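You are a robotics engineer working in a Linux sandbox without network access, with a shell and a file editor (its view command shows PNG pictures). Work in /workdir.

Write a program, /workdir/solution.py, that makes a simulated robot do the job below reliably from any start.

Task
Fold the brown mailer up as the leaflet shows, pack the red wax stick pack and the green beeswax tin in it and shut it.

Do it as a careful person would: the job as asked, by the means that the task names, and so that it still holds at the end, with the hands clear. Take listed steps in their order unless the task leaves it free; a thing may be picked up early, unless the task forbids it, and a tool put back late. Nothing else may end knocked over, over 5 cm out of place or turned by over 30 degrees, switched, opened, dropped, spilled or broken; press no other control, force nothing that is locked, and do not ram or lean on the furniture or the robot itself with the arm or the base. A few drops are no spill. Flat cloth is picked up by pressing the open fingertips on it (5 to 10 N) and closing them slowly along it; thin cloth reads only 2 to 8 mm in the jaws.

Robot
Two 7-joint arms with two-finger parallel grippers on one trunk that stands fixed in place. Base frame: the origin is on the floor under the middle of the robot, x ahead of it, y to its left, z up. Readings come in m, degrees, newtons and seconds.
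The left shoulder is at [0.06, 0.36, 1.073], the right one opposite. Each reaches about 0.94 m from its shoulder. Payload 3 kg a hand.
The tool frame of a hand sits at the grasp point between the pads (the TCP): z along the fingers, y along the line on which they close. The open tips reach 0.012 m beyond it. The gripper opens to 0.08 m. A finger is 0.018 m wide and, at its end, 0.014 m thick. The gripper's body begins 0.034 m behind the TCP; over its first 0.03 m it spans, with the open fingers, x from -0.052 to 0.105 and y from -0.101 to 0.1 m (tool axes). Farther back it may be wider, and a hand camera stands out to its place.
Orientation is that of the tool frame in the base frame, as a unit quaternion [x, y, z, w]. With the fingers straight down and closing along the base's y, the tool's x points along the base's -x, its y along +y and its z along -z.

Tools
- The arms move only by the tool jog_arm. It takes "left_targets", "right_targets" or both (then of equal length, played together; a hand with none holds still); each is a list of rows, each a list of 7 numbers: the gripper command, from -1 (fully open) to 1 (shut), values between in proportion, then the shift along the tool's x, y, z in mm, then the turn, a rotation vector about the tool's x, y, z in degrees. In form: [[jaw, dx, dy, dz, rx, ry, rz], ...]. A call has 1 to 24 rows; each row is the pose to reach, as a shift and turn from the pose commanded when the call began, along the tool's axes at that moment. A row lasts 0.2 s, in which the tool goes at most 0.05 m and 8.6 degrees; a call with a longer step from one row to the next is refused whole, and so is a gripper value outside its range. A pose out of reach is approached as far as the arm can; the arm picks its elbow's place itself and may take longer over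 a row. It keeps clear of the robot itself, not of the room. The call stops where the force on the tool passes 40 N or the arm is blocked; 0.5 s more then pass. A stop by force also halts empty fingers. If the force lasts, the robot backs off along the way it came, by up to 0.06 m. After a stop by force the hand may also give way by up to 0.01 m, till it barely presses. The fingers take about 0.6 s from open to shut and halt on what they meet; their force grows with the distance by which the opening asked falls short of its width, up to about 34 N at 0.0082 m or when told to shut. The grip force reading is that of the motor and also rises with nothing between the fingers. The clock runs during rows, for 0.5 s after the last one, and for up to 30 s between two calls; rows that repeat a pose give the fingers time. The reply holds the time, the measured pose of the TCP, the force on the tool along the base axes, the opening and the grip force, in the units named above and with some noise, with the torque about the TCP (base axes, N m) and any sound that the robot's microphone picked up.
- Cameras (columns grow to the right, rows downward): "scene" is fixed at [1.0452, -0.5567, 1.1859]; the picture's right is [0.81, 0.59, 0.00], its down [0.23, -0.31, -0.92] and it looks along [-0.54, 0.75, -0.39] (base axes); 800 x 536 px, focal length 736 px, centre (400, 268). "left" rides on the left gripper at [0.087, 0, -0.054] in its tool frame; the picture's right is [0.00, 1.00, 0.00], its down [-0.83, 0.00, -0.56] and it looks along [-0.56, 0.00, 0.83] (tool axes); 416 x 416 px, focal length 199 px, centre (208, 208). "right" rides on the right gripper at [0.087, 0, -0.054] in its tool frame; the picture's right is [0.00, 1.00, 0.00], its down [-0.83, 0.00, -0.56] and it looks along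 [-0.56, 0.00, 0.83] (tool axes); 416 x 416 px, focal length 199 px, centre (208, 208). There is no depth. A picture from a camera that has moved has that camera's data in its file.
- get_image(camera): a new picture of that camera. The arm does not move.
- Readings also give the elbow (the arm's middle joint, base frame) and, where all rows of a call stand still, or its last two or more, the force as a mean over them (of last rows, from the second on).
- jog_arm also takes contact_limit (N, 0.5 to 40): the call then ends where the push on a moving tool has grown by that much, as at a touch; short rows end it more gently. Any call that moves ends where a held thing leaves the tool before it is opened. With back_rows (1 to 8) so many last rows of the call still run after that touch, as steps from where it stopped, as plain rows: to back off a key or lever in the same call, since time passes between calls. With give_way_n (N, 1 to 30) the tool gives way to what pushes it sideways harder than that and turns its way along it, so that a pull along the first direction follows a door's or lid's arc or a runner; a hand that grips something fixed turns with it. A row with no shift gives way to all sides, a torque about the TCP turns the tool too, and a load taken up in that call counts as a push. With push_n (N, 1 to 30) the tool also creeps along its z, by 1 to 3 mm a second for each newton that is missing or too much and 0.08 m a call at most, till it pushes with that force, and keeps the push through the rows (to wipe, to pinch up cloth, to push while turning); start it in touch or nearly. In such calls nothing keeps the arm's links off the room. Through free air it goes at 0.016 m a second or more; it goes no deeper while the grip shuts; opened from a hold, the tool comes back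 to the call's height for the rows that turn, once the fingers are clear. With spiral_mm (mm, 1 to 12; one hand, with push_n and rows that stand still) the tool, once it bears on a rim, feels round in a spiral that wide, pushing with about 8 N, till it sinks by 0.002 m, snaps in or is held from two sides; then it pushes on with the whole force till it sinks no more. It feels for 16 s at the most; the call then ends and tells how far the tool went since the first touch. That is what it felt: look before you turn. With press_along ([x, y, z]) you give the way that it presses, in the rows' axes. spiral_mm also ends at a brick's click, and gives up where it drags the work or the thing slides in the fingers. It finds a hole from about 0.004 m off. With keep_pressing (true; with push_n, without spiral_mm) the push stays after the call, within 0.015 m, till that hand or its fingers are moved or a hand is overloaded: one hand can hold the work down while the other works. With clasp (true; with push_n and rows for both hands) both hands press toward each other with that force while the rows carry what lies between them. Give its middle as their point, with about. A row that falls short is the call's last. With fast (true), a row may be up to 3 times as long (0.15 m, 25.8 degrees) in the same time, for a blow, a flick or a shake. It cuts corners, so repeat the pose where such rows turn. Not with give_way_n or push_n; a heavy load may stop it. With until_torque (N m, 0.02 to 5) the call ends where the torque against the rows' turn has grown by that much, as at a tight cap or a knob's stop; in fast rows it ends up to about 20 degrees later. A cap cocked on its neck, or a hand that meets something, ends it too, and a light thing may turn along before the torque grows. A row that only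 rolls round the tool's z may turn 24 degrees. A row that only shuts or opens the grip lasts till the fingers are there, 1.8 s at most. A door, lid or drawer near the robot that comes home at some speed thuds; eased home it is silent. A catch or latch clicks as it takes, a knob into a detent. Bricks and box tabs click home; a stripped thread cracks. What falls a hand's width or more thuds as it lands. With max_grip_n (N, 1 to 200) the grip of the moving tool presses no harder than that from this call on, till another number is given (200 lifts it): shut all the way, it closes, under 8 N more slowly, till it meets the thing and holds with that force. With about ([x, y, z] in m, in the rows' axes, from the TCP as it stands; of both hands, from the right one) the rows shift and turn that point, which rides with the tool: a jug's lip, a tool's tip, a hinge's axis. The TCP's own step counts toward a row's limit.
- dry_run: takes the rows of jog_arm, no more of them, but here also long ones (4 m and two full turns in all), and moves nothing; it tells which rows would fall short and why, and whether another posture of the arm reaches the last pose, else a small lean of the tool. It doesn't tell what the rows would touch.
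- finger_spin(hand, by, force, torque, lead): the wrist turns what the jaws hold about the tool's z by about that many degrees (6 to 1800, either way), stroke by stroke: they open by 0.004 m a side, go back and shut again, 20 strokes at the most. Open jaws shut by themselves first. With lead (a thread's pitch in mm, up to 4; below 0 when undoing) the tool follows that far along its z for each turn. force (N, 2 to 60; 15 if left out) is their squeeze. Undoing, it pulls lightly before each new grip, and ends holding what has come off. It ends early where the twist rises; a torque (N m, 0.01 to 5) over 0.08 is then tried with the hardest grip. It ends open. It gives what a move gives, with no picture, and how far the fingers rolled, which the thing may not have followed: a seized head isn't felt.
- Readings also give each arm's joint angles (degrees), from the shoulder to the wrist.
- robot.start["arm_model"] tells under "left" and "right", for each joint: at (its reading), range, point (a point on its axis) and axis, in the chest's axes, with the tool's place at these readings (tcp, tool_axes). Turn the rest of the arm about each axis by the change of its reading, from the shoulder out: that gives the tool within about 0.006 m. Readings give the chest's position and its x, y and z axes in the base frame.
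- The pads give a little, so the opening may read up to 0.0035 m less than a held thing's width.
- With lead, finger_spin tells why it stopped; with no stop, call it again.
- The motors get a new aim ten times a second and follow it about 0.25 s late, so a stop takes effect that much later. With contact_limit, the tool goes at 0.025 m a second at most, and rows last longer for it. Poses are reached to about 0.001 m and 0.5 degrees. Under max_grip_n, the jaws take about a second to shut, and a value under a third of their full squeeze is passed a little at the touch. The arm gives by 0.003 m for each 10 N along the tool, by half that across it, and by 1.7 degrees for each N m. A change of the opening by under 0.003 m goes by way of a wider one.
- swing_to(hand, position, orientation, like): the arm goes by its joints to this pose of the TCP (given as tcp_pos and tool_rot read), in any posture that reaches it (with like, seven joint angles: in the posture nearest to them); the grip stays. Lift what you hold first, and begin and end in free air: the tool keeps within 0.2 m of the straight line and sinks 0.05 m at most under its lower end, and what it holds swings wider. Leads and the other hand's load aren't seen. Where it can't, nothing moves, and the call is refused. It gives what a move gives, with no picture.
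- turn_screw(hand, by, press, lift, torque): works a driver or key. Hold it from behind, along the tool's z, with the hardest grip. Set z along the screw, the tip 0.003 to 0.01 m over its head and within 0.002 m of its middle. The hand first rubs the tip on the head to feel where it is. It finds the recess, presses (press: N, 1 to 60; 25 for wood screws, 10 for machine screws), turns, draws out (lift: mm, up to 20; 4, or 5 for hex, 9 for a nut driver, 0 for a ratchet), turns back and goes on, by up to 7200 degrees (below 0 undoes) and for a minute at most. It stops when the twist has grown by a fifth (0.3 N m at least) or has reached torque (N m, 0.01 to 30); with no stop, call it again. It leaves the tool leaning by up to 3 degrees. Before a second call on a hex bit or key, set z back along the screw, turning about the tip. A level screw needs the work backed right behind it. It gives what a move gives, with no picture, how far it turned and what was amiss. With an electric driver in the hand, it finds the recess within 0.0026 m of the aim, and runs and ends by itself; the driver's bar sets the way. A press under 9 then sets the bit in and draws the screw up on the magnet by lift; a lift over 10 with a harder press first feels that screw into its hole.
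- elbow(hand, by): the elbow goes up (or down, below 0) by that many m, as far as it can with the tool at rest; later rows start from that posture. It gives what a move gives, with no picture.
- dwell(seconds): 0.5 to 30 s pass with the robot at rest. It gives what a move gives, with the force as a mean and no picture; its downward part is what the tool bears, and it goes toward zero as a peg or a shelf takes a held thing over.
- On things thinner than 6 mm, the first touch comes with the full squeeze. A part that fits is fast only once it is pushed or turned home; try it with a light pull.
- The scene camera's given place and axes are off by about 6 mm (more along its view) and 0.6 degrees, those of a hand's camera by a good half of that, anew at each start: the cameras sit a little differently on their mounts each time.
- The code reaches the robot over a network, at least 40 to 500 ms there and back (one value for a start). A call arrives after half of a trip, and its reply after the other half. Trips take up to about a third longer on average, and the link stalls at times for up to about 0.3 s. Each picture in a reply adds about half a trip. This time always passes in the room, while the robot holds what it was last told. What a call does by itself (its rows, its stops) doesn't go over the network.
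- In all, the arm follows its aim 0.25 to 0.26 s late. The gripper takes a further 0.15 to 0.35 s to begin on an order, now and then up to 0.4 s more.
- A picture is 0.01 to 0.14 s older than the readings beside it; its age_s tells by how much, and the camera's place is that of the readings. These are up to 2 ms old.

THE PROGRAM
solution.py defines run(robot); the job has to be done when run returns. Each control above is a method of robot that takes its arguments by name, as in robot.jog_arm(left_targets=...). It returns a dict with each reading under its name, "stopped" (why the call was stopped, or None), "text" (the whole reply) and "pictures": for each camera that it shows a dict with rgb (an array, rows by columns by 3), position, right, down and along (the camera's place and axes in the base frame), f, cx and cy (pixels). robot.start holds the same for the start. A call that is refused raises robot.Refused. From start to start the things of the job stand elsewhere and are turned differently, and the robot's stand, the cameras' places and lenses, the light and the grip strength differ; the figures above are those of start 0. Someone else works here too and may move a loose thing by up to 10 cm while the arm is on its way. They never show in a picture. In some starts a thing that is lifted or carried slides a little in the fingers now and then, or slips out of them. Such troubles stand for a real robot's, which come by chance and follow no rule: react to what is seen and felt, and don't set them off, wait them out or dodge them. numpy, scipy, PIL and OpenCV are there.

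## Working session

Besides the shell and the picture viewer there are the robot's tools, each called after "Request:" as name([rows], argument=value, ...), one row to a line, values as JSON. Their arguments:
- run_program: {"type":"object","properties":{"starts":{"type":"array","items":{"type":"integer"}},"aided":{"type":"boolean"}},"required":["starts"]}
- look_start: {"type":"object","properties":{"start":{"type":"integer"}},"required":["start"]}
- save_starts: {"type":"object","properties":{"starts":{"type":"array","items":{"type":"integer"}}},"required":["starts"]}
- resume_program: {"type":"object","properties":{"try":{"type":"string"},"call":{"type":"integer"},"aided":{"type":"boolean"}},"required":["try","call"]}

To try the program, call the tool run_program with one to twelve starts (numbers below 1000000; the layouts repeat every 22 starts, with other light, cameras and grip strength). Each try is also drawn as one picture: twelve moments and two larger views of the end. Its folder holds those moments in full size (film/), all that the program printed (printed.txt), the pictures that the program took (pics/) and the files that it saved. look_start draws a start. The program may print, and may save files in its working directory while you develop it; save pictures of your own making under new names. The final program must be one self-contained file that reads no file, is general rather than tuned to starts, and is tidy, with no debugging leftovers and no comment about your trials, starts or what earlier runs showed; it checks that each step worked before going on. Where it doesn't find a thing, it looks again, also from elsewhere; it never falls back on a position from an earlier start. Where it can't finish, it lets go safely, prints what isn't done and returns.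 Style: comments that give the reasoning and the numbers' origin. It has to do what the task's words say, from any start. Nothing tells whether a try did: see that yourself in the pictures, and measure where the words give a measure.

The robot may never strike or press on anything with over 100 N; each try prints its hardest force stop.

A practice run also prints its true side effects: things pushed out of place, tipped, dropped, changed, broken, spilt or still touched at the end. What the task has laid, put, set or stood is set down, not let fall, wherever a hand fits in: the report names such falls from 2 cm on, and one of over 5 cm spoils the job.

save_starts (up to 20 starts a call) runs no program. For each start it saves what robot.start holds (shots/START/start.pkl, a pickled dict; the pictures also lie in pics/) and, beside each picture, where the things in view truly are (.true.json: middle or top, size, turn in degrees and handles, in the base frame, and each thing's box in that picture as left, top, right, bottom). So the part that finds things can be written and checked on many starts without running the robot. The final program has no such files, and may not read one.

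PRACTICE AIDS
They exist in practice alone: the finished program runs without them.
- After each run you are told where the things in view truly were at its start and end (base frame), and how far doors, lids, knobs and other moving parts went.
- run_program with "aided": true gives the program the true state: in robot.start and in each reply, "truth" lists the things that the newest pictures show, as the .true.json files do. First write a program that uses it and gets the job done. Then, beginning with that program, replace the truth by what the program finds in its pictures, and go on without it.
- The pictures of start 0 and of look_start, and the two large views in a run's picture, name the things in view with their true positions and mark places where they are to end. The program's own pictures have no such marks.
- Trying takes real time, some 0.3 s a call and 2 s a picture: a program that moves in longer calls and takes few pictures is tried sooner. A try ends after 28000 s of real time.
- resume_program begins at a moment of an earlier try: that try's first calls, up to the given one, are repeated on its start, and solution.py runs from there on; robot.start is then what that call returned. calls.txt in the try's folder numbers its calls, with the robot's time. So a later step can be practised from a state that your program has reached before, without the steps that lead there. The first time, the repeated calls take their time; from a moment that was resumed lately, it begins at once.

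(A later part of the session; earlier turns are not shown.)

```bash
cd /workdir; cat dev/rig.py; cat dev/fold.py
```

```text
import numpy as np
from scipy.spatial.transform import Rotation as Rot

A = np.array
HANDS = ('left', 'right')
def sd(a): return np.sin(np.radians(a))
def cd(a): return np.cos(np.radians(a))
def T(p=(0, 0, 0), R=None):
    M = np.eye(4); M[:3, 3] = p
    if R is not None: M[:3, :3] = R
    return M
def rot(axis, deg):
    a = A(axis, float); return Rot.from_rotvec(a / np.linalg.norm(a) * np.radians(deg)).as_matrix()
def axes(z, x):
    z = A(z, float); z /= np.linalg.norm(z); x = A(x, float); x = x - z * (x @ z); x /= np.linalg.norm(x)
    return np.column_stack([x, np.cross(z, x), z])
def inv(M): return T(-M[:3, :3].T @ M[:3, 3], M[:3, :3].T)
def lerp(a, b, s):
    turn = Rot.from_matrix(a[:3, :3].T @ b[:3, :3]).as_rotvec()
    return T(a[:3, 3] * (1 - s) + b[:3, 3] * s, a[:3, :3] @ Rot.from_rotvec(s * turn).as_matrix())
def gap(a, b):
    return np.linalg.norm(a[:3, 3] - b[:3, 3]), np.degrees(Rot.from_matrix(a[:3, :3].T @ b[:3, :3]).magnitude())
TIP = T((0, 0, 12))

class Stop(Exception): pass
def clearance(a, b):
    d = np.linalg.norm(a[:, None, :3] - b[None, :, :3], axis=2) - a[:, None, 3] - b[None, :, 3]
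    return d.min(), np.unravel_index(d.argmin(), d.shape)
def leaflet_room(L, balls):
    p = (balls[:, :3] - L[:3, 3]) @ L[:3, :3] - (0, -60, 0); u = A([0, sd(22), cd(22)])
    near = np.outer(np.clip(p @ u, 0, 318), u); near[:, 0] = np.clip(p[:, 0], -210, 210)
    return np.linalg.norm(p - near, axis=1) - balls[:, 3]


class Rig:
    """All lengths in mm; poses are those of the middle of the fingertips' end."""
    real = True; L = None
    def __init__(s, robot):
        s.robot = robot; s.last = dict(robot.start); s.take(robot.start)
        s.cmd = {h: s.pose(h) for h in HANDS}
        s.open = {h: s.width(h) for h in HANDS}
    def take(s, rep):
        s.last = {**{k: v for k, v in s.last.items() if 'mean' not in k}, **rep}
        return rep
    def pose(s, h):
        return T(A(s.last[h + '_tcp_pos']) * 1000, Rot.from_quat(s.last[h + '_tool_rot']).as_matrix()) @ TIP
    def width(s, h): return s.last[h + '_gripper_width'] * 1000
    def force(s, h): return A(s.last.get(h + '_mean force', s.last[h + '_ft_force']))
    def move(s, paths, step=40, turn=8, opening=None, hold=0, **kw):
        paths = {h: ([w] if isinstance(w, np.ndarray) else list(w)) for h, w in paths.items()}
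        if opening is not None:
            for h in paths: s.open[h] = opening.get(h, s.open[h]) if isinstance(opening, dict) else opening
        rows = {h: [] for h in paths}; at = {h: s.cmd[h] for h in paths}
        for i in range(max(map(len, paths.values()))):
            to = {h: w[min(i, len(w) - 1)] for h, w in paths.items()}
            n = 1
            for h in paths:
                d, a = gap(at[h], to[h])
                roll = at[h][:3, 2] @ to[h][:3, 2] > 0.999999 and turn >= 8
                n = max(n, int(np.ceil(max(d / step, a / (22 if roll else turn)) - 1e-6)))
            for h in paths:
                rows[h] += [lerp(at[h], to[h], (k + 1) / n) for k in range(n)]; at[h] = to[h]
        for h in paths: rows[h] += [rows[h][-1]] * hold
        n = len(rows[h]); i = 0
        while i < n:
            k = n - i if n - i <= 24 else min(24, n - i - 4); args = {}
            for h in paths:
                jaw = float(np.clip(1 - s.open[h] / 40, -1, 1)); out = []
                for M in rows[h][i:i + k]:
                    D = TIP @ inv(s.cmd[h]) @ M @ inv(TIP)
                    out.append([jaw, *map(float, D[:3, 3]), *map(float, np.degrees(Rot.from_matrix(D[:3, :3]).as_rotvec()))])
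                args[h + '_targets'] = out
            rep = s.take(s.robot.jog_arm(**args, **kw))
            for h in paths: s.cmd[h] = rows[h][i + k - 1]
            if rep['stopped']:
                for h in (HANDS if 'passed its limit' in rep['stopped'] else paths): s.cmd[h] = s.pose(h)
                return False
            for h in paths:
                d, a = gap(s.cmd[h], s.pose(h))
                if d > 14 or a > 5:
                    s.cmd[h] = s.pose(h); return False
            i += k
        return True
    def joints(s, h): return A(s.last[h + '_joint angles'])
    def swing(s, h, M, q):
        tcp = M @ inv(TIP)
        s.take(s.robot.swing_to(hand=h, position=list(tcp[:3, 3] / 1000), orientation=list(Rot.from_matrix(M[:3, :3]).as_quat()), like=list(map(float, q))))
        s.cmd[h] = M if max(gap(M, s.pose(h))) < 5 else s.pose(h)
    def enter(s, poses):
        order = list(poses)
        if len(order) == 2:
            room = lambda a, b: min(clearance(s.arm[a].balls(s.joints(a) * (1 - t) + s.postures[a] * t), s.arm[b].balls(s.joints(b)))[0] for t in np.linspace(0, 1, 9))
            order.sort(key=lambda h: -room(h, HANDS[h == 'left']))
        for h in order: s.swing(h, poses[h], s.postures[h])
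    def room(s, balls):
        return min((balls[:, 2] - balls[:, 3]).min() - 740, 999 if s.L is None else leaflet_room(s.L, balls).min())
    def settle(g, goals):
        g.move(goals, step=1, hold=1)
        bias = {h: 0.0 for h in goals}
        for _ in range(3):
            err = {h: g.pose(h)[2, 3] - M[2, 3] for h, M in goals.items()}
            if max(map(abs, err.values())) < 0.5: break
            for h in goals: bias[h] -= err[h] * 0.8
            g.move({h: T((0, 0, bias[h])) @ M for h, M in goals.items()}, step=0.7, hold=1)
    def press(g, h, newtons, way=(0, 0, -1), rate=3.5, most=5):
        for _ in range(6):
            lack = newtons + g.force(h) @ way
            if lack < 0.15 * newtons: return True
            g.move({h: T(A(way) * min(lack / rate, most)) @ g.cmd[h]}, step=1.5, hold=2)
        return False
    def dwell(s, seconds): s.take(s.robot.dwell(seconds=seconds))
    def look(s, cam):
        return s.take(s.robot.get_image(camera=cam))['pictures'][cam]
from plan import *
CARD = 3.0
def other(h): return HANDS[h == 'left']
def fingers(B, p, lean=0, cam=-1, edge=0, off=0):
    """Hand that closes along X, leans toward +Y by lean, has its camera toward cam*Y; the tip's edge on side edge*Y, off mm along X, is at p."""
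    R = axes((0, -sd(lean), -cd(lean)), (0, cam, 0))
    return B @ T(A(p, float) - R[:, 0] * 9 * edge * cam - A([off, 0, 0]), R)
def sideways(B, side): return B @ T(R=rot([0, 0, 1], -90 * side))
def on_wall(hinge, out, r, a):
    """(y, z) of the outer face of a panel hinged at y=hinge that lay toward out*Y, r from the hinge, folded by a."""
    return hinge + out * (r * cd(a) + 1.5 * sd(a)), 1.5 + r * sd(a) - 1.5 * cd(a)
def up(M, z): return T((0, 0, z)) @ M
def front_wall(g, B, H):
    P = other(H)
    hold = lambda z, y=16: fingers(B, (0, y, z), 20, 1, 1)
    def push(r, a, lean, x=0): return fingers(B, (x, *on_wall(-51.5, -1, r, a)), -lean, -1, 1)
    x = 45 if P == 'right' else -45
    g.enter({P: fingers(B, (0, -140, 150), 0, -1, 1), H: hold(150, 60)})
    g.move({H: [hold(40), hold(9)], P: [fingers(B, (0, -125, 40), 0, -1, 1), fingers(B, (0, -118, 7), 0, -1, 1)]}, opening={H: 60, P: 40})
    g.move({H: hold(1), P: fingers(B, (0, -118, 3), 0, -1, 1)}, step=1.2, hold=2)
    g.press(H, 20); g.move({H: T(-2.6 * B[:3, 1]) @ g.cmd[H]}, step=1); g.st('press')
    g.settle({P: fingers(B, (0, -116, 0.7), 0, -1, 1)})
    g.press(P, 11, B[:3, 1], 2.3, 8); g.st('squeeze')
    r = min(55.5, -51.5 - ((inv(B) @ g.cmd[P])[1, 3] + 9)); g.note('r', r)
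    g.move({P: [push(r - d, a, 0) for d, a in ((0, 2), (0, 5), (0, 10), (1, 20), (1, 30), (1, 40), (0, 50))]}, step=8, hold=1); g.st('50')
    g.move({P: [push(62, 48, 0), push(70, 40, 5), push(70, 15, 20, x), push(64, 11, 20, x)]}, step=12); g.st('let go')
    g.move({P: [push(r, a, l, x) for r, a, l in ((57, 13, 20), (54, 22, 20), (52, 35, 22), (50, 50, 26), (47, 65, 28))]}, step=6)
    g.move({P: [push(45, a, 28, x) for a in (80, 95, 110, 128)]}, step=12)
    g.move({P: push(45, 141, 28, x)}, step=3, hold=1); g.press(P, 9, B[:3, :3] @ (0, sd(140), cd(140)), 1.2, 4); g.dwell(5); g.st('145')
    g.move({P: [push(45, a, 28, x) for a in (130, 115, 100, 85, 66)]}, step=12)
    g.move({P: [push(70, 60, 20, x), fingers(B, (0, -120, 130), -10)], H: [hold(20), hold(130, 110)]}); g.st('free', 'scene')
def back_start(g, B, H):
    P = other(H)
    hold = lambda z: fingers(B, (0, 106, z), 28, 1, 1)
    def lift(r, a, lean): return fingers(B, (0, *on_wall(51.5, -1, r, a)), -lean, 1, 1)
    g.enter({P: fingers(B, (0, -120, 150), 0, 1), H: hold(130)})
    g.move({H: [hold(40), hold(9)], P: [fingers(B, (0, -85, 40), 0, 1, 1), fingers(B, (0, -80, 7), 0, 1, 1)]}, opening={H: 60, P: 40})
    g.move({H: hold(1), P: fingers(B, (0, -80, 3), 0, 1, 1)}, step=1.5, hold=1)
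    g.press(H, 20); g.move({H: T(-2.6 * B[:3, 1]) @ g.cmd[H]}, step=1); g.st('press')
    g.move({P: fingers(B, (0, -57, 3), 0, 1, 1)}, step=5)
    g.settle({P: fingers(B, (0, -56, 0.7), 0, 1, 1)})
    g.press(P, 9, B[:3, 1], 2.3, 8); g.st('squeeze')
    r = min(101, 51.5 - ((inv(B) @ g.cmd[P])[1, 3] + 9)); g.note('r', r)
    g.move({P: [lift(r - d, a, l) for d, a, l in ((0, 1.5, 0), (0, 4, 0), (0, 10, 0), (1, 20, 0), (1, 30, 4))]}, step=10); g.st('30', 'scene')
    g.move({P: [lift(r - d, a, l) for d, a, l in ((1, 40, 8), (1, 50, 12), (0, 60, 16), (0, 68, 18), (0, 78, 20))]}, step=10); g.dwell(4); g.st('75', 'scene')
    g.move({P: [lift(r + 2, 60, 20), lift(r + 4, 45, 20), lift(125, 38, 15)]}, step=12); g.st('free', 'scene')
    g.move({H: [hold(15), fingers(B, (0, 160, 90), 15, 1, 1), fingers(B, (0, 170, 220), 0, 1, 1)], P: [lift(160, 38, 10), fingers(B, (0, -120, 170), 0, 1), fingers(B, (0, -120, 220), 0, 1)]}, step=25); g.st('off', 'scene')
def side_hold(B, m, a, z=0):
    y, zz = on_wall(51.5, -1, 87, a)
    return fingers(sideways(B, m), (-m * (y + 42), 185, zz + 3 + z), 20, 1, 1)
def behind_tuck(B, a, lean, cam, out=0):
    """The finger's face, 22 mm above its tip, at the tuck flap's edge."""
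    return fingers(B, (0, 51.5 + 214.5 * cd(a) + out - 22 * sd(lean), 214.5 * sd(a) - 22 * cd(lean)), lean, cam, -1)
def back_more(g, B, H, m):
    P = other(H); hold = lambda *a: side_hold(B, m, *a)
    g.enter({P: hold(50, 140), H: fingers(B, (0, 200, 240), 0, -1)})
    g.move({P: hold(50, 10), H: g.cmd[H]}, opening={P: 56, H: 0})
    g.move({P: [hold(a) for a in (45, 35, 25, 15, 5)]}, step=8); g.move({P: hold(0, -2)}, step=1.2, hold=2)
    g.press(P, 24); g.st('side', 'left')
    g.move({H: [up(behind_tuck(B, 33, 5, -1, 24), 60), behind_tuck(B, 33, 10, -1, 20)]}, step=30)
    g.move({H: [behind_tuck(B, a, l, -1) for a, l in ((35, 24), (45, 25), (55, 25), (65, 20), (78, 15), (90, 12))] + [fingers(B, (0, *on_wall(51.5, 1, 190, a)), l, -1, -1) for a, l in ((102, 8), (115, 0), (127, -5), (138, -10))]}, step=18); g.dwell(4); g.st('138', 'scene')
    g.move({H: [fingers(B, (0, *on_wall(51.5, 1, 195, a)), l, -1, -1) for a, l in ((120, 0), (100, 10), (82, 25), (62, 30))] + [fingers(B, (0, 200, 260), 0, -1)]}, step=35); g.st('free', 'scene')
def back_wall(g, B, H, m):
    P = other(H)
    def push(r, a, lean): return fingers(B, (0, *on_wall(51.5, 1, r, a)), lean, 1, -1)
    g.enter({H: fingers(B, (0, 200, 260), 0, 1)})
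    g.move({H: [fingers(B, (0, 165, 150), 15, 1), fingers(B, (0, 130, 75), 38, 1), push(50, 62, 45)]}); g.st('behind', 'scene')
    g.move({H: [push(50, 80, 45), push(50, 95, 36)]}, step=10); g.st('95', 'scene')
    g.move({H: [push(50, a, l) for a, l in ((110, 25), (128, 18))]}, step=10); g.move({H: push(50, 138, 12)}, step=3, hold=1); g.st('138')
    g.press(H, 9, B[:3, :3] @ (0, -sd(140), cd(140)), 1.2, 4); g.dwell(5); g.st('148', 'scene')
    g.move({H: [push(50, a, l) for a, l in ((130, 18), (110, 28), (90, 40), (75, 45))]}, step=10, hold=2); g.st('rel', 'scene')
    g.move({H: [fingers(B, (0, 120, 80), 35, 1), fingers(B, (0, 150, 160), 15, 1), fingers(B, (0, 150, 270), 0, 1)]})
    if g.real: g.move({P: up(g.cmd[P], 250)})
    g.st('off', 'scene')
def pair(B, R, x, y, z, lean=0, opening=80):
    """Both hands, mirrored in X (R on the +X side): the outer face of the inner finger is at x."""
    return {h: fingers(B, (m * (x + opening / 2 + 14), y, z), lean) for h, m in ((R, 1), (other(R), -1))}
def both(poses): return {h: [p[h] for p in poses] for h in HANDS}
def ears(g, B, R):
    g.enter(pair(B, R, 150, -58, 150))
    for end, lean in ((1, -26), (-1, 0))[::-1]:
        def at(x, inward, z=32): return pair(B, R, x, end * (57 - inward), z, lean)
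        g.move(both([at(145, 0, 75), at(137, 0)]), opening=80, step=30)
        g.move(both([at(130, 3), at(128.5, 14)]), step=3); g.st('begun')
        g.move(both([at(85 + 47 * cd(e) + 1.5 * sd(e), 47 * sd(e) + 2) for e in (30, 45, 60, 75, 90)]), step=8); g.st('90', 'scene')
        g.move(both([at(85 + 36 * cd(e) + 1.5 * sd(e), 36 * sd(e) + 11) for e in (105, 120, 135)]), step=6); g.dwell(4); g.st('135', 'scene')
        g.move(both([at(85 + 36 * cd(e) + 1.5 * sd(e), 36 * sd(e) + 11) for e in (115, 90)] + [at(115, 45), at(145, 40, 75)]), step=15); g.st('free', 'scene')
    g.move(pair(B, R, 150, -10, 150))
def roles(B):
    return HANDS if B[1, 0] > -sd(85) and B[0, 0] > 0 else HANDS[::-1]
def walls(g, B):
    perform(g, front_wall, [(B, h) for h in roles(B)]); yield
    perform(g, back_start, [(B, h) for h in roles(B)]); yield
    args = perform(g, back_more, [(B, h, m * (1 if h == 'left' else -1)) for m in (1, -1) for h in roles(B)]); yield
    perform(g, back_wall, [args]); yield
def tray(g, B):
    perform(g, ears, [(B, h) for h in HANDS[::-1]]); yield
def drag(g, B, B2, h, m):
    def at(F, r):
        y, z = on_wall(-51.5, -1, r, 82)
        return F @ T((25, y + 1.5, z), axes((0, sd(8), -cd(8)), (m, 0, 0)))
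    g.enter({h: at(B, 130)})
    g.move({h: [at(B, 70), at(B, 36)]}, opening=36, step=25)
    g.move({h: g.cmd[h]}, opening=0, max_grip_n=20); g.st('pinched')
    g.move({h: [up(at(B, 36), 1.5), up(at(B2, 36), 1.5), at(B2, 36)]}, step=8, turn=3, hold=1); g.st('dragged', 'scene')
    g.move({h: g.cmd[h]}, opening=36)
    g.move({h: at(B2, 130)}, step=25)
ROLL = 44
def side(B, m, x, z, lean, y=-22):
    """Hand on side m that closes along X and leans outward, the middle between its tips at (m*x, y, z)."""
    return B @ T((m * x, y, z), axes((-m * sd(lean), 0, -cd(lean)), (0, -1, 0)))
def on_flap(B, m, outer, bend, r, lean):
    """The inner fingertip on the inner wall's outer face, r from its hinge."""
    a = outer + 2 * bend
    p = A([88.3, 1.5]) + sum(l * A([cd(t), sd(t)]) for l, t in ((61.1, outer), (6.7, outer + bend), (r, a)))
    n = A([sd(a), -cd(a)]); u = A([cd(lean), -sd(lean)])
    return side(B, m, *(p + n * (1.5 + 7 * abs(n @ u)) + u * (ROLL / 2 + 7)), lean)
def astride(B, m, z, lean, opening=ROLL, x=91):
    """The outer finger's inner corner on the upright outer wall."""
    return side(B, m, x - opening / 2 * cd(lean), z + opening / 2 * sd(lean), lean)
def sides_up(g, B, R):
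    two = lambda f, *a: {R: f(B, 1, *a), other(R): f(B, -1, *a)}
    edge = lambda x, z: two(side, x + ROLL / 2 + 14, z, 0)
    g.enter(edge(200, 150))
    g.move(both([edge(219, 40), edge(219, 7)]), opening=ROLL, step=30)
    g.move(edge(219, 3), step=1.5); g.settle(edge(219, 0.7))
    g.move(edge(210, 0.7), step=1.5, hold=1); g.st('squeeze')
    toggle = lambda a: edge(149.4 + 6.7 * cd(a / 2) + 54 * cd(a) + .8 * sd(a), 1.5 + 6.7 * sd(a / 2) + 54 * sd(a) - .8 * cd(a))
    g.move(both([toggle(a) for a in (4, 10, 20, 32, 45, 58, 70)]), step=8, hold=1); g.st('70', 'right')
    g.move(both([edge(182, 62), edge(205, 55), edge(222, 30), edge(219, 4)]), step=15); g.st('let go', 'right')
    g.move(both([edge(213, 4), edge(208, 12), edge(201, 24), edge(192, 38), edge(180, 55)]), step=7); g.st('pass 2', 'right')
    g.move(both([edge(160, 78), edge(131, 98)]), step=10); g.st('upright', 'right')
    g.move(both([two(on_flap, 70, 25, 42, 20), two(on_flap, 86, 33, 35, 30), two(astride, 42, 30)]), step=8); g.dwell(4); g.st('level', 'scene')
    g.move(both([two(on_flap, 86, 33, 35, 30), two(on_flap, 70, 25, 42, 25), edge(160, 105)]), step=15); g.st('free', 'scene')
def roll(g, B, h, m):
    o = other(h); stop = lambda x, z: side(B, -m, x + (ROLL / 2 + 14) * cd(25), z - (ROLL / 2 + 14) * sd(25), 25)
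    g.enter({h: side(B, m, 196, 105, 0), o: side(B, -m, 196, 105, 0)})
    g.move({h: astride(B, m, 58, 45, 50, 175), o: stop(150, 45)}, opening={h: 50, o: ROLL})
    g.move({h: [astride(B, m, 56, 45, 50, 125), astride(B, m, 52, 45, 50, 91.5)], o: [stop(125, 38), stop(91.5, 45)]}, step=10); g.st('up', 'scene')
    g.move({h: astride(B, m, 42, 30, 50, 91.5)}, step=4, turn=3); g.st('level', 'scene')
    g.move({h: [astride(B, m, 34, 20, 44, 91.5), astride(B, m, 24, 8, 44, 91.5)]}, step=4, turn=3, opening=44); g.st('down', 'scene')
    g.move({o: [stop(135, 45), side(B, -m, 196, 105, 0)]}, step=25)
    for w, lean in ((33, 4), (22, 0), (12, 0)):
        g.move({h: astride(B, m, 24, lean, w, 90)}, opening=w, step=3, hold=2); g.st(f'w{w} {g.width(h):.1f}', 'scene')
def finish(g, B, h, m):
    g.move({h: g.cmd[h]}, opening=0, max_grip_n=20, hold=2); g.st(f'shut {g.width(h):.1f}', 'scene')
    g.move({h: g.cmd[h]}, opening=ROLL, hold=2); g.st('open', 'scene')
    g.move({h: [up(g.cmd[h], 70), side(B, m, 196, 105, 0)]}, step=25); g.st('off', 'scene')
```

```bash
cd /workdir; cat dev/plan.py; cat dev/arm.py; cat dev/dbg.py; cat dev/exp.py; cat dev/card.py; cat solution.py; cat dev/virt.py dev/v1.py; cat dev/L dev/M
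```

```text
from arm import *
LINKS = 23
class Ghost:
    """Stands in for the Rig while a step is rehearsed: it only notes the poses."""
    real = False
    def __init__(s, g):
        s.cmd = {}; s.open = dict(g.open); s.track = []; s.first = {}
    def enter(s, poses):
        s.first = poses; s.cmd = dict(poses); s.track.append((dict(s.cmd), dict(s.open)))
    def move(s, paths, opening=None, **_):
        paths = {h: ([w] if isinstance(w, np.ndarray) else list(w)) for h, w in paths.items()}
        if opening is not None:
            for h in paths: s.open[h] = opening.get(h, s.open[h]) if isinstance(opening, dict) else opening
        for i in range(max(map(len, paths.values()))):
            to = {h: w[min(i, len(w) - 1)] for h, w in paths.items()}
            n = int(max(max(gap(s.cmd[h], to[h]) / A([60, 15])) for h in to)) + 1; at = dict(s.cmd)
            for k in range(n):
                s.cmd.update({h: lerp(at[h], to[h], (k + 1) / n) for h in to})
                if max(max(gap(s.cmd[h], s.track[-1][0][h]) / A([15, 5])) for h in to) > 1: s.track.append((dict(s.cmd), dict(s.open)))
        return True
    def pose(s, h): return s.cmd[h]
    def force(s, h): return np.zeros(3)
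    def width(s, h): return s.open[h]
    def __getattr__(s, name): return lambda *a, **k: True
def tracks(g, h, ghost):
    """For every posture at the step's entry: (score, joints, spheres along the step)."""
    arm = g.arm[h]; out = []
    if h not in ghost.first: return [(50, None, A([arm.balls(g.joints(h), g.open[h])] * len(ghost.track)), '')]
    for q0 in arm.postures(ghost.first[h]):
        q = q0; balls = []; score = (50, ''); at = None
        for cmd, opening in ghost.track:
            if cmd[h] is not at:
                p, e = arm.ik(q, cmd[h]); at = cmd[h]
                b = arm.balls(p, opening[h])
                score = min(score, (2 * arm.margin(p) - 4 - e, 'lim'), (70 - np.abs(p - q).max(), 'jump'), (g.room(b[LINKS:]) - 15, 'room')); q = p
                if score[0] < -30: break
            balls.append(b)
        else: out.append((score[0], q0, A(balls), score[1]))
    return out
def plan(g, step, *args):
    ghost = Ghost(g); step(ghost, *args); best = (-999, None, 'none')
    rights = tracks(g, 'right', ghost)
    for sl, ql, bl, wl in tracks(g, 'left', ghost):
        for sr, qr, br, wr in rights:
            d = np.linalg.norm(bl[:, :, None, :3] - br[:, None, :, :3], axis=3) - bl[:, :, None, 3] - br[:, None, :, 3]
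            c = min(d[:, LINKS:].min(), d[:, :, LINKS:].min()) - 10
            qs = {h: q for h, q in zip(HANDS, (ql, qr)) if q is not None}
            score = min(sl, sr, c, 25) + (min(sl, 40) + min(sr, 40) + min(c, 40)) / 10 - sum(np.abs(q - g.joints(h))[:3].max() / 60 + abs(g.arm[h].swing(q) - 35) / 20 for h, q in qs.items())
            if score > best[0]: best = (score, qs, f'L {sl:.0f}{wl} R {sr:.0f}{wr} c {c:.0f} sw {[round(g.arm[h].swing(q)) for h, q in qs.items()]}')
    return best
def perform(g, step, variants):
    best = None
    for args in variants:
        p = plan(g, step, *args)
        if best is None or p[0] > best[0][0] + 3: best = p, args
        if best[0][0] > 18: break
    (score, qs, why), args = best
    g.note(step.__name__, f'{score:.0f}', why, [a for a in args if not isinstance(a, np.ndarray)])
    if qs is None: raise Stop('out of reach')
    g.postures = qs
    step(g, *args)
    return args
from rig import *
class Arm:
    def __init__(s, start, hand):
        m = start['arm_model'][hand]; C = T(A(start['chest position']) * 1000, A(start['chest axes']).T)
        s.side = 1 if hand == 'left' else -1
        s.at = A(m['at']); s.range = A(m['range']); s.axis = A(m['axis']) @ C[:3, :3].T
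        s.axis /= np.linalg.norm(s.axis, axis=1, keepdims=True)
        s.point = A(m['point']) * 1000 @ C[:3, :3].T + C[:3, 3]
        s.tool = C @ T(A(m['tcp']) * 1000, axes(m['tool_axes'][2], m['tool_axes'][0])) @ TIP
        s.K = A([np.cross(np.eye(3), a) for a in s.axis]); s.KK = s.K @ s.K
    def fk(s, q):
        d = np.radians(q - s.at)[:, None, None]
        F = np.tile(np.eye(4), (7, 1, 1)); F[:, :3, :3] += np.sin(d) * s.K + (1 - np.cos(d)) * s.KK
        F[:, :3, 3] = s.point - (F[:, :3, :3] @ s.point[..., None])[..., 0]
        for i in range(1, 7): F[i] = F[i - 1] @ F[i]
        return F[6] @ s.tool, (F[:, :3, :3] @ s.axis[..., None])[..., 0], (F[:, :3, :3] @ s.point[..., None])[..., 0] + F[:, :3, 3]
    def ik(s, q, goal, n=8):
        q = A(q, float)
        for _ in range(n):
            M, ax, pt = s.fk(q)
            D = goal[:3, :3] @ M[:3, :3].T
            e = np.r_[(goal[:3, 3] - M[:3, 3]) / 1000, 0.15 * (D[2, 1] - D[1, 2]), 0.15 * (D[0, 2] - D[2, 0]), 0.15 * (D[1, 0] - D[0, 1])]
            if np.abs(e).max() < 3e-4: break
            r = (M[:3, 3] - pt) / 1000
            J = np.vstack([(ax[:, [1, 2, 0]] * r[:, [2, 0, 1]] - ax[:, [2, 0, 1]] * r[:, [1, 2, 0]]).T, ax.T * 0.3])
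            dq = np.degrees(J.T @ np.linalg.solve(J @ J.T + 1e-4 * np.eye(6), e))
            q = np.clip(q + dq / max(1, np.abs(dq).max() / 15), *s.range.T)
        return q, np.linalg.norm(e) * 1000
    def swivel(s, q, by):
        """The posture with the same tool pose and the elbow swung outward by so many degrees."""
        goal = s.fk(q)[0]
        for _ in range(int(np.ceil(abs(by) / 4))):
            M, ax, pt = s.fk(q)
            n = np.linalg.svd(np.vstack([np.cross(ax, M[:3, 3] - pt).T / 1000, ax.T]))[2][-1]
            line = (pt[4] - pt[0]) / np.linalg.norm(pt[4] - pt[0]); way = -s.side * np.cross(line, pt[3] - pt[0])
            rate = np.cross(ax[:3], pt[3] - pt[:3]).T @ n[:3] @ way / (way @ way)
            q, _ = s.ik(np.clip(q + np.clip(n / rate * by / np.ceil(abs(by) / 4), -12, 12), *s.range.T), goal)
        return q
    def swing(s, q):
        M, ax, pt = s.fk(q); line = (pt[4] - pt[0]) / np.linalg.norm(pt[4] - pt[0])
        out = -s.side * np.cross(line, (0, 0, 1)); out /= np.linalg.norm(out); up = np.cross(line, out) * s.side
        return np.degrees(np.arctan2((pt[3] - pt[0]) @ out, (pt[3] - pt[0]) @ up))
    def follow(s, q, goal):
        """Joints after a straight move to goal, and by how many mm the move falls short on the way."""
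        M = s.fk(q)[0]; d, a = gap(M, goal); n = int(max(d / 50, a / 12)) + 1; worst = 0
        for k in range(n):
            q, e = s.ik(q, lerp(M, goal, (k + 1) / n)); worst = max(worst, e)
        return q, worst
    def postures(s, goal):
        """Joint sets that reach goal, with the elbow swung outward by 10 to 85 degrees."""
        q = A([-25., 40, 55, 115, -30, 65, -45]); M = s.fk(q)[0]
        q, _ = s.follow(q, T(goal[:3, 3], axes(goal[:3, 2], M[:3, 0]))); M = s.fk(q)[0]
        spin = np.degrees(np.arctan2(M[:3, 1] @ goal[:3, 0], M[:3, 0] @ goal[:3, 0])) * -s.side
        found = []; first = q
        for swings in ((40, 55, 70, 85), (25, 10)):
            q = first; q[6] = -45
            for swing in swings:
                q = s.swivel(q, swing - s.swing(q)); M = s.fk(q)[0]; p = q.copy()
                p[6] += np.degrees(np.arctan2(M[:3, 1] @ goal[:3, 0], M[:3, 0] @ goal[:3, 0])) * -s.side
                p[6] = (p[6] + 225) % 360 - 225
                flipped = p * (1, -1, 1, 1, 1, 1, 1) - 180 * np.sign(p) * (1, 0, 1, 0, 0, 0, 0)
                for p in (p, flipped):
                    if s.margin(p) > 3:
                        p, e = s.ik(p, goal)
                        if e < 1: found.append(p)
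        return found
    def margin(s, q): return np.minimum(q - s.range[:, 0], s.range[:, 1] - q).min()
    def balls(s, q, opening=0):
        """Spheres (x, y, z, r) that cover the arm from the elbow on."""
        M, ax, pt = s.fk(q)
        w = pt[4]; u = ax[4] * np.sign(ax[4] @ (w - pt[3])); f = -s.side * ax[5]
        hand = hand_balls(opening, s.side); hand[:, :3] = hand[:, :3] @ M[:3, :3].T + M[:3, 3]
        top = M[:3, 3] - M[:3, 2] * 219
        links = [(*(w + f * a - u * b), r) for a, b, r in ((0, 0, 52), (40, 0, 52), (80, 0, 50), (85, 60, 40), (70, 120, 40), (30, 180, 52), (0, 240, 60), (0, 310, 60))]
        return np.vstack([hand, links, [(*(w + top) / 2, 50), (*pt[3], 75)]])
def hand_balls(opening, side):
    b = [(0, s * (opening / 2 + y), -d, r) for s in (-1, 1) for y, d, r in ((7, 9, 9), (9, 23, 10), (13, 37, 13))]
    b += [(0, y, -d, r) for y in np.linspace(-1, 1, 7) * 77 for d, r in ((68, 23), (96, 28))]
    b += [(-36, 0, -76, 22), (88, 0, -82, 22), (55, 0, -100, 16), (0, 68 * side, -145, 24)]
    b += [(0, 0, -d, 46) for d in (150, 185, 220, 256)]
    return A(b, float)
PART = ['finger'] * 6 + ['body'] * 14 + ['box', 'cam', 'stalk', 'grip'] + ['wrist'] * 4 + ['j6', 'j6', 'fork', 'fork', 'fork', 'fore', 'fore', 'fore', 'l6', 'elbow']
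import os, pickle, builtins
from plan import *
np.set_printoptions(precision=2, suppress=True, linewidth=200)
_log = open('log.txt', 'w', buffering=1) if 'runs' in os.getcwd() else None
def log(*a): builtins.print(*a, file=_log)
AB = {'lid': 'lid', 'front wall': 'F', 'back wall': 'B', 'tuck flap': 'T'}
class DRig(Rig):
    strict = True
    def __init__(s, robot):
        s.things = {}; s.n = 0; s.B = np.eye(4); super().__init__(robot); s.n = 0; s.note = log
        if 'arm_model' in robot.start: pickle.dump({k: v for k, v in robot.start.items() if k in ('arm_model', 'chest position', 'chest axes')}, open('/workdir/dev/model.pkl', 'wb'))
        st = robot.start if 'arm_model' in robot.start else pickle.load(open('/workdir/dev/model.pkl', 'rb'))
        s.arm = {h: Arm(st, h) for h in HANDS}
    def take(s, rep):
        s.n += 1
        for t in rep.get('truth') or []:
            s.things[t['name']] = dict(t, t=rep.get('t'))
        l = s.things.get('mailer leaflet')
        if l: s.L = T([l['centre'][0] * 1000, l['centre'][1] * 1000, 740], rot([0, 0, 1], l['yaw']))
        note = [l for l in rep['text'].split('\n') if l.strip() and not l.startswith(('t:', 'left_', 'right_', 'left j', 'right j', 'chest', 'stops so', 'stopped in'))] if 'arm_model' not in rep and not rep.get('pictures') else []
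        if note: log(f'  [{s.n}] note:', ' / '.join(note)[:200])
        if rep.get('stopped'): log(f'  [{s.n}] STOP', rep['stopped'][:85])
        return super().take(rep)
    def move(s, *a, **k):
        ok = super().move(*a, **k)
        if not ok and not s.last['stopped']: log(f'  [{s.n}] SHORT', [np.round(s.last[h + '_joint angles']) for h in HANDS])
        if not ok and s.strict: s.st('failed', 'scene'); raise Stop('failed')
        return ok
    def box(s):
        m = s.things['brown mailer']; return T([m['centre'][0] * 1000, m['centre'][1] * 1000, 740], rot([0, 0, 1], m['yaw']))
    def ang(s, n): return s.things['brown mailer ' + n]['now']
    def st(s, tag='', cam=None):
        for c in ([cam] if isinstance(cam, str) else cam or []): s.look(c)
        ab = lambda n: AB.get(n[13:]) or ''.join(w[0] for w in n.split()[2:])
        o = [f"{h[0]}({','.join(f'{v:.1f}' if abs(v)<9.9 else f'{v:.0f}' for v in (inv(s.B) @ s.pose(h))[:3, 3])}|{','.join(f'{v:.0f}' for v in s.B[:3, :3].T @ s.force(h)+0.0)})" for h in HANDS]
        a = ' '.join(f"{ab(n)}={t['now']:.0f}{'' if t['t'] == s.last['t'] else '?'}" for n, t in sorted(s.things.items()) if abs(t.get('now', 0)) > 1.5)
        m = s.things.get('brown mailer'); b = ''
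        if m:
            c = (inv(s.B) @ A([*(A(m['centre']) * 1000), 1]))[:3]; dy = m['yaw'] - np.degrees(np.arctan2(s.B[1, 0], s.B[0, 0]))
            b = f"box({c[0]:.0f},{c[1]:.0f},{c[2]:.0f}) {dy:.0f} t{m['tilt']}{'' if m['t'] == s.last['t'] else '?'}"
        log(f"[{s.n}] {s.last['t']:.0f}s {tag}", *o, a, b)
from dbg import *
from fold import *
def rev(g,B):
    H,P='left','right'
    hold=lambda z: fingers(sideways(B,-1),(25,175,3+z),20,1,1)
    def at(r,a):
        return B @ T((30, -51.5-r*cd(a), 1.5+r*sd(a)), axes((0, cd(a), -sd(a)), (1, 0, 0)))
    g.enter({H:hold(130),P:at(130,82)})
    g.move({H:hold(8),P:at(70,82)},opening={H:56,P:40}); g.move({H:hold(-2)},step=1.2,hold=2); g.press(H,24)
    a=82
    for to in (72,62,50):
        g.move({P:[at(70,a),at(42,a)]},step=20); g.move({P:g.cmd[P]},opening=0,max_grip_n=15)
        g.move({P:[at(42,(a+to)/2),at(42,to)]},step=5,turn=4,hold=2); g.st(f'to {to}','right')
        g.move({P:g.cmd[P]},opening=60,hold=2); g.st('rel','right')
        if g.real: a=g.ang('front wall')
        g.move({P:at(75,a)},opening=60); g.dwell(2); g.st('rel','right'); g.move({P:g.cmd[P]},opening=40)
    g.move({P:at(130,82)})
def over(g,B):
    P='right'; x=45
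    def push(r, a, lean): return fingers(B, (x, *on_wall(-51.5, -1, r, a)), -lean, -1, 1)
    g.enter({P: fingers(B, (0, -140, 150), 0, -1, 1)})
    g.move({P:[push(80,40,20),push(50,45,26)]+[push(45,a,28) for a in (65,80,95,110,128)]},step=12,opening=40); g.move({P: push(45, 141, 28)}, step=3, hold=1)
    for N in (9,15,20,26):
        g.press(P, N, B[:3, :3] @ (0, sd(145), cd(145)), 2, 4); g.st(f'N {N}','right')
    g.dwell(5); g.st('held','right')
    g.move({P: [push(45, a, 28) for a in (140, 130, 115, 100, 85, 66)]}, step=12); g.st('rel','right')
def run(robot):
    g=DRig(robot); g.look('scene'); B=g.B=g.box(); g.strict=False
    g.move({'left':T(-200*B[:3,0]-100*B[:3,1])@g.cmd['left']}) 
    perform(g, rev, [(B,)]); perform(g, over, [(B,)])
from plan import *
def hinge(parent, at, out, angle):
    """Frame of a panel: origin on its hinge, y across the panel, z toward its inner face."""
    return parent @ T((*at, 0), rot([0, 0, 1], out)) @ T(R=rot([1, 0, 0], angle))
def box(w, l, w2=None): return [(-w, 0), (w, 0), (w2 or w, l), (-(w2 or w), l)]
def panels(front=0, back=0, lid=0, tuck=0, ears=(0, 0, 0, 0), sides=((0, 0, 0), (0, 0, 0)), wings=(0, 0)):
    """ears: left front, right front, left back, right back."""
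    base = T((0, 0, 1.5)); P = {'base': (base @ T((0, -51.5, 0)), box(88.3, 103))}
    F = hinge(base, (0, -51.5), 180, front); K = hinge(base, (0, 51.5), 0, back); L = hinge(K, (0, 60.8), 0, lid)
    P.update(front=(F, box(85, 60)), back=(K, box(85, 60.8)), lid=(L, box(77, 99.7)))
    P['tuck'] = hinge(L, (0, 99.7), 0, tuck), [(-71.5, 0), (71.5, 0), (71.5, 32), (65, 47.5), (49.5, 54), (-49.5, 54), (-65, 47.5), (-71.5, 32)]
    for i, m in enumerate((-1, 1)):
        n = 'LR'[i]
        for name, W, s, e in ((n + 'F', F, -m, ears[i]), (n + 'B', K, m, ears[2 + i])):
            P[name] = hinge(W, (85 * s, 0), -90 * s, e), [(-s * r, d) for r, d in ((3.5, 0), (59, 0), (59, 22), (43.5, 47), (3.5, 47))]
        P[n + 'wing'] = hinge(L, (77 * m, 0), -90 * m, wings[i]), [(-m * r, d) for r, d in ((3, 0), (93, 0), (78, 38), (63, 51), (53, 51), (32, 43), (10, 28))]
        O = hinge(base, (88.3 * m, 0), -90 * m, sides[i][0]); U = hinge(O, (0, 61.1), 0, sides[i][1])
        P.update({n + 'outer': (O, box(53, 61.1)), n + 'top': (U, box(50, 6.7)), n + 'inner': (hinge(U, (0, 6.7), 0, sides[i][2]), box(48, 58, 45.5))})
    return P
def cloud(opening):
    def block(x0, x1, y0, y1, d0, d1, lo=None):
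        g = np.stack(np.meshgrid(*[np.linspace(0, 1, max(2, int(abs(b - a) / 5) + 1)) for a, b in ((x0, x1), (y0, y1), (d0, d1))], indexing='ij'), -1).reshape(-1, 3)
        g = g[((g == 0) | (g == 1)).any(1)]; lo = lo or (x0, x1, y0, y1); t = g[:, 2]
        e = [a * (1 - t) + b * t for a, b in zip(lo, (x0, x1, y0, y1))]
        return np.c_[e[0] + (e[1] - e[0]) * g[:, 0], e[2] + (e[3] - e[2]) * g[:, 1], -(d0 + (d1 - d0) * t)]
    o = opening / 2; two = lambda p: np.vstack([p, p * (1, -1, 1)]); a = np.linspace(0, 360, 40)
    return dict(pad=two(block(-9, 9, o, o + 14, 0, 20)), shank=two(np.vstack([block(-10.5, 10.5, o + 16, o + 26, 20, 40, (-9, 9, o + 3, o + 14)), block(-10.5, 10.5, o + 16, o + 26, 40, 46)])),
                body=np.vstack([block(-28, 28, -101, 101, 46, 100, (-18, 18, -97, 97)), block(-28, 28, -101, 101, 100, 122)]), box=block(-52, -30, -16, 16, 56, 95),
                cam=np.vstack([block(76, 108, -15, 15, 62, 100), block(32, 80, -6, 6, 90, 112)]), wrist=np.vstack([np.c_[44 * cd(a), 44 * sd(a), a * 0 - d] for d in range(122, 300, 8)]))
def touch(M, opening, P, skip=()):
    """Smallest gaps between the hand (pose in the box frame) and the panels."""
    out = []
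    for part, pts in cloud(opening).items():
        w = pts @ M[:3, :3].T + M[:3, 3]
        if part != 'pad': out.append((w[:, 2].min(), part, 'table'))
        for name, (F, poly) in P.items():
            if (part, name) in skip: continue
            p = (w - F[:3, 3]) @ F[:3, :3]; a = A(poly, float); e = np.roll(a, -1, 0) - a
            n = np.c_[e[:, 1], -e[:, 0]] / np.linalg.norm(e, axis=1)[:, None]; n *= np.sign(((a - a.mean(0)) * n).sum(1))[:, None]
            d = (p[:, :2] @ n.T - (a * n).sum(1)).max(1); z = np.abs(p[:, 2]) - 1.5
            c = np.hypot(np.maximum(d, 0), np.maximum(z, 0)).min(); ins = d < 0
            if ins.any() and p[ins, 2].min() < 0 < p[ins, 2].max() and c < 3: c = -min(-d.min(), p[ins, 2].max() + 1.5, 1.5 - p[ins, 2].min())
            out.append((c, part, name))
    return ' '.join(f'{p}/{n} {c:.0f}' for c, p, n in sorted(out)[:3])
import sys; sys.path.insert(0,'/workdir/dev')
import exp, rig
def run(robot):
    try: exp.run(robot)
    except rig.Stop as e: print(e)
from lay import *
from plan import *
class VRig(Rig):
    """Kinematics only; reports clearances per tagged stretch."""
    def __init__(s, i):
        s.start, s.th, s.B = layout(i); s.arm = {h: Arm(s.start, h) for h in HANDS}
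        s.q = {h: A(s.start[h + '_joint angles']) for h in HANDS}; s.cmd = {h: s.arm[h].fk(s.q[h])[0] for h in HANDS}
        s.open = {h: 80 for h in HANDS}; s.rep = []; s.reset(); s.last = {'stopped': None}
        l = s.th.get('mailer leaflet'); s.L = T([l['centre'][0] * 1000, l['centre'][1] * 1000, 740], rot([0, 0, 1], l['yaw'])) if l else None
    def reset(s): s.w = dict(c=(999, ''), e=(0, ''), leaf=(999, ''), lim=(999, ''), tab=(999, ''))
    def note(s, *a):
        if len(a) == 4 and 'sw' in str(a[2]) or a[-2:-1] == ('none',): s.why = ' '.join(map(str, a))
    def press(s, *a, **k): return True
    def pose(s, h): return s.cmd[h]
    def joints(s, h): return s.q[h]
    def width(s, h): return s.open[h]
    def force(s, h): return A([0, 0, 0.])
    def swing(s, h, M, q):
        q0 = s.q[h]
        for t in np.linspace(0, 1, 12): s.q[h] = q0 * (1 - t) + q * t; s.check()
        s.cmd[h] = M; s.st('swing' + h[0])
    def check(s):
        b = {h: s.arm[h].balls(s.q[h], s.open[h]) for h in HANDS}; c, (m, n) = clearance(*b.values())
        s.w['c'] = min(s.w['c'], (c, PART[m] + '/' + PART[n]))
        for h in HANDS:
            mg = np.minimum(s.q[h] - s.arm[h].range[:, 0], s.arm[h].range[:, 1] - s.q[h]); s.w['lim'] = min(s.w['lim'], (mg.min(), h[0] + str(mg.argmin() + 1)))
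            d = b[h][6:, 2] - b[h][6:, 3] - 740; s.w['tab'] = min(s.w['tab'], (d.min(), h[0] + PART[6 + d.argmin()]))
            if s.L is not None:
                p = (b[h][:, :3] - s.L[:3, 3]) @ s.L[:3, :3]; o = p - (0, -60, 0); u = A([0, sd(22), cd(22)])
                near = np.outer(np.clip(o @ u, 0, 318), u); near[:, 0] = np.clip(p[:, 0], -210, 210)
                d = np.linalg.norm(o - near, axis=1) - b[h][:, 3]; s.w['leaf'] = min(s.w['leaf'], (d.min(), h[0] + PART[d.argmin()]))
    def move(s, paths, opening=None, **kw):
        paths = {h: ([w] if isinstance(w, np.ndarray) else list(w)) for h, w in paths.items()}
        if opening is not None:
            for h in paths: s.open[h] = opening.get(h, s.open[h]) if isinstance(opening, dict) else opening
        for i in range(max(map(len, paths.values()))):
            to = {h: w[min(i, len(w) - 1)] for h, w in paths.items()}; at = dict(s.cmd)
            n = int(max(max(gap(at[h], to[h])[0] / 40, gap(at[h], to[h])[1] / 10) for h in to)) + 1
            for k in range(n):
                for h in to:
                    s.q[h], e = s.arm[h].ik(s.q[h], lerp(at[h], to[h], (k + 1) / n)); s.w['e'] = max(s.w['e'], (e, h[0]))
                s.check()
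            s.cmd.update(to)
        return True
    def dwell(s, seconds): pass
    def look(s, cam): pass
    def st(s, tag='', cam=None): s.rep.append((tag, s.w)); s.reset()
    def summary(s):
        s.st('end'); o = []
        for k, f in (('c', min), ('leaf', min), ('tab', min), ('lim', min), ('e', max)):
            t, w = f(s.rep, key=lambda r: r[1][k]); o.append(f'{k} {w[k][0]:.0f} {w[k][1]}@{t}' if k != 'e' or w[k][0] > 1.5 else '')
        s.rep = []; return ' | '.join(o)
import sys,time
from virt import *
import fold
for i in map(int,sys.argv[2:]) if len(sys.argv)>2 else range(22):
    g=VRig(i); t=time.time()
    try:
        for _ in getattr(fold,sys.argv[1])(g,g.B): print(i,g.why,'||',g.summary(),f'{time.time()-t:.1f}s'); t=time.time()
    except Stop as e: print(i,g.why,e)
#!/bin/bash
# newest run's logs: L [lines] [width]
cd /workdir/runs; n=$(ls | tail -1 | cut -d_ -f1)
for r in ${n}_*; do echo "== $r $(date +%T)"; tail -n ${1:-60} $r/log.txt | cut -c1-${2:-200}; done
#!/usr/bin/env python3
# M run cols scale names... : mosaic of a run's pictures into pics/v.png ; name may be n (index among pics, negative ok)
import sys,glob,cv2,numpy as np
run=sorted(glob.glob(f'/workdir/runs/{sys.argv[1]}*'))[-1]; cols=int(sys.argv[2]); sc=float(sys.argv[3]); fs=sorted(glob.glob(run+'/pics/*.png')); ims=[]
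for n in sys.argv[4:]:
    crop=None
    if ':' in n: n,c=n.split(':'); crop=list(map(int,c.split(',')))
    f=fs[int(n)] if n.startswith('-') else (glob.glob(f'{run}/pics/{n}*.png')+glob.glob(f'{run}/film/{n[1:]}*.png'))[0]
    im=cv2.imread(f)
    if crop: im=im[crop[1]:crop[3],crop[0]:crop[2]]
    im=cv2.resize(im,None,fx=sc,fy=sc,interpolation=cv2.INTER_CUBIC if sc>1 else cv2.INTER_AREA); cv2.putText(im,f.split('/')[-1][:-4],(4,16),0,.55,(0,255,255),2); ims.append(im)
h=max(i.shape[0] for i in ims); w=max(i.shape[1] for i in ims); ims=[np.pad(i,((0,h-i.shape[0]),(0,w-i.shape[1]),(0,0))) for i in ims]
while len(ims)%cols: ims.append(ims[0]*0)
cv2.imwrite('/workdir/pics/v.png',np.vstack([np.hstack(ims[i:i+cols]) for i in range(0,len(ims),cols)]))
```

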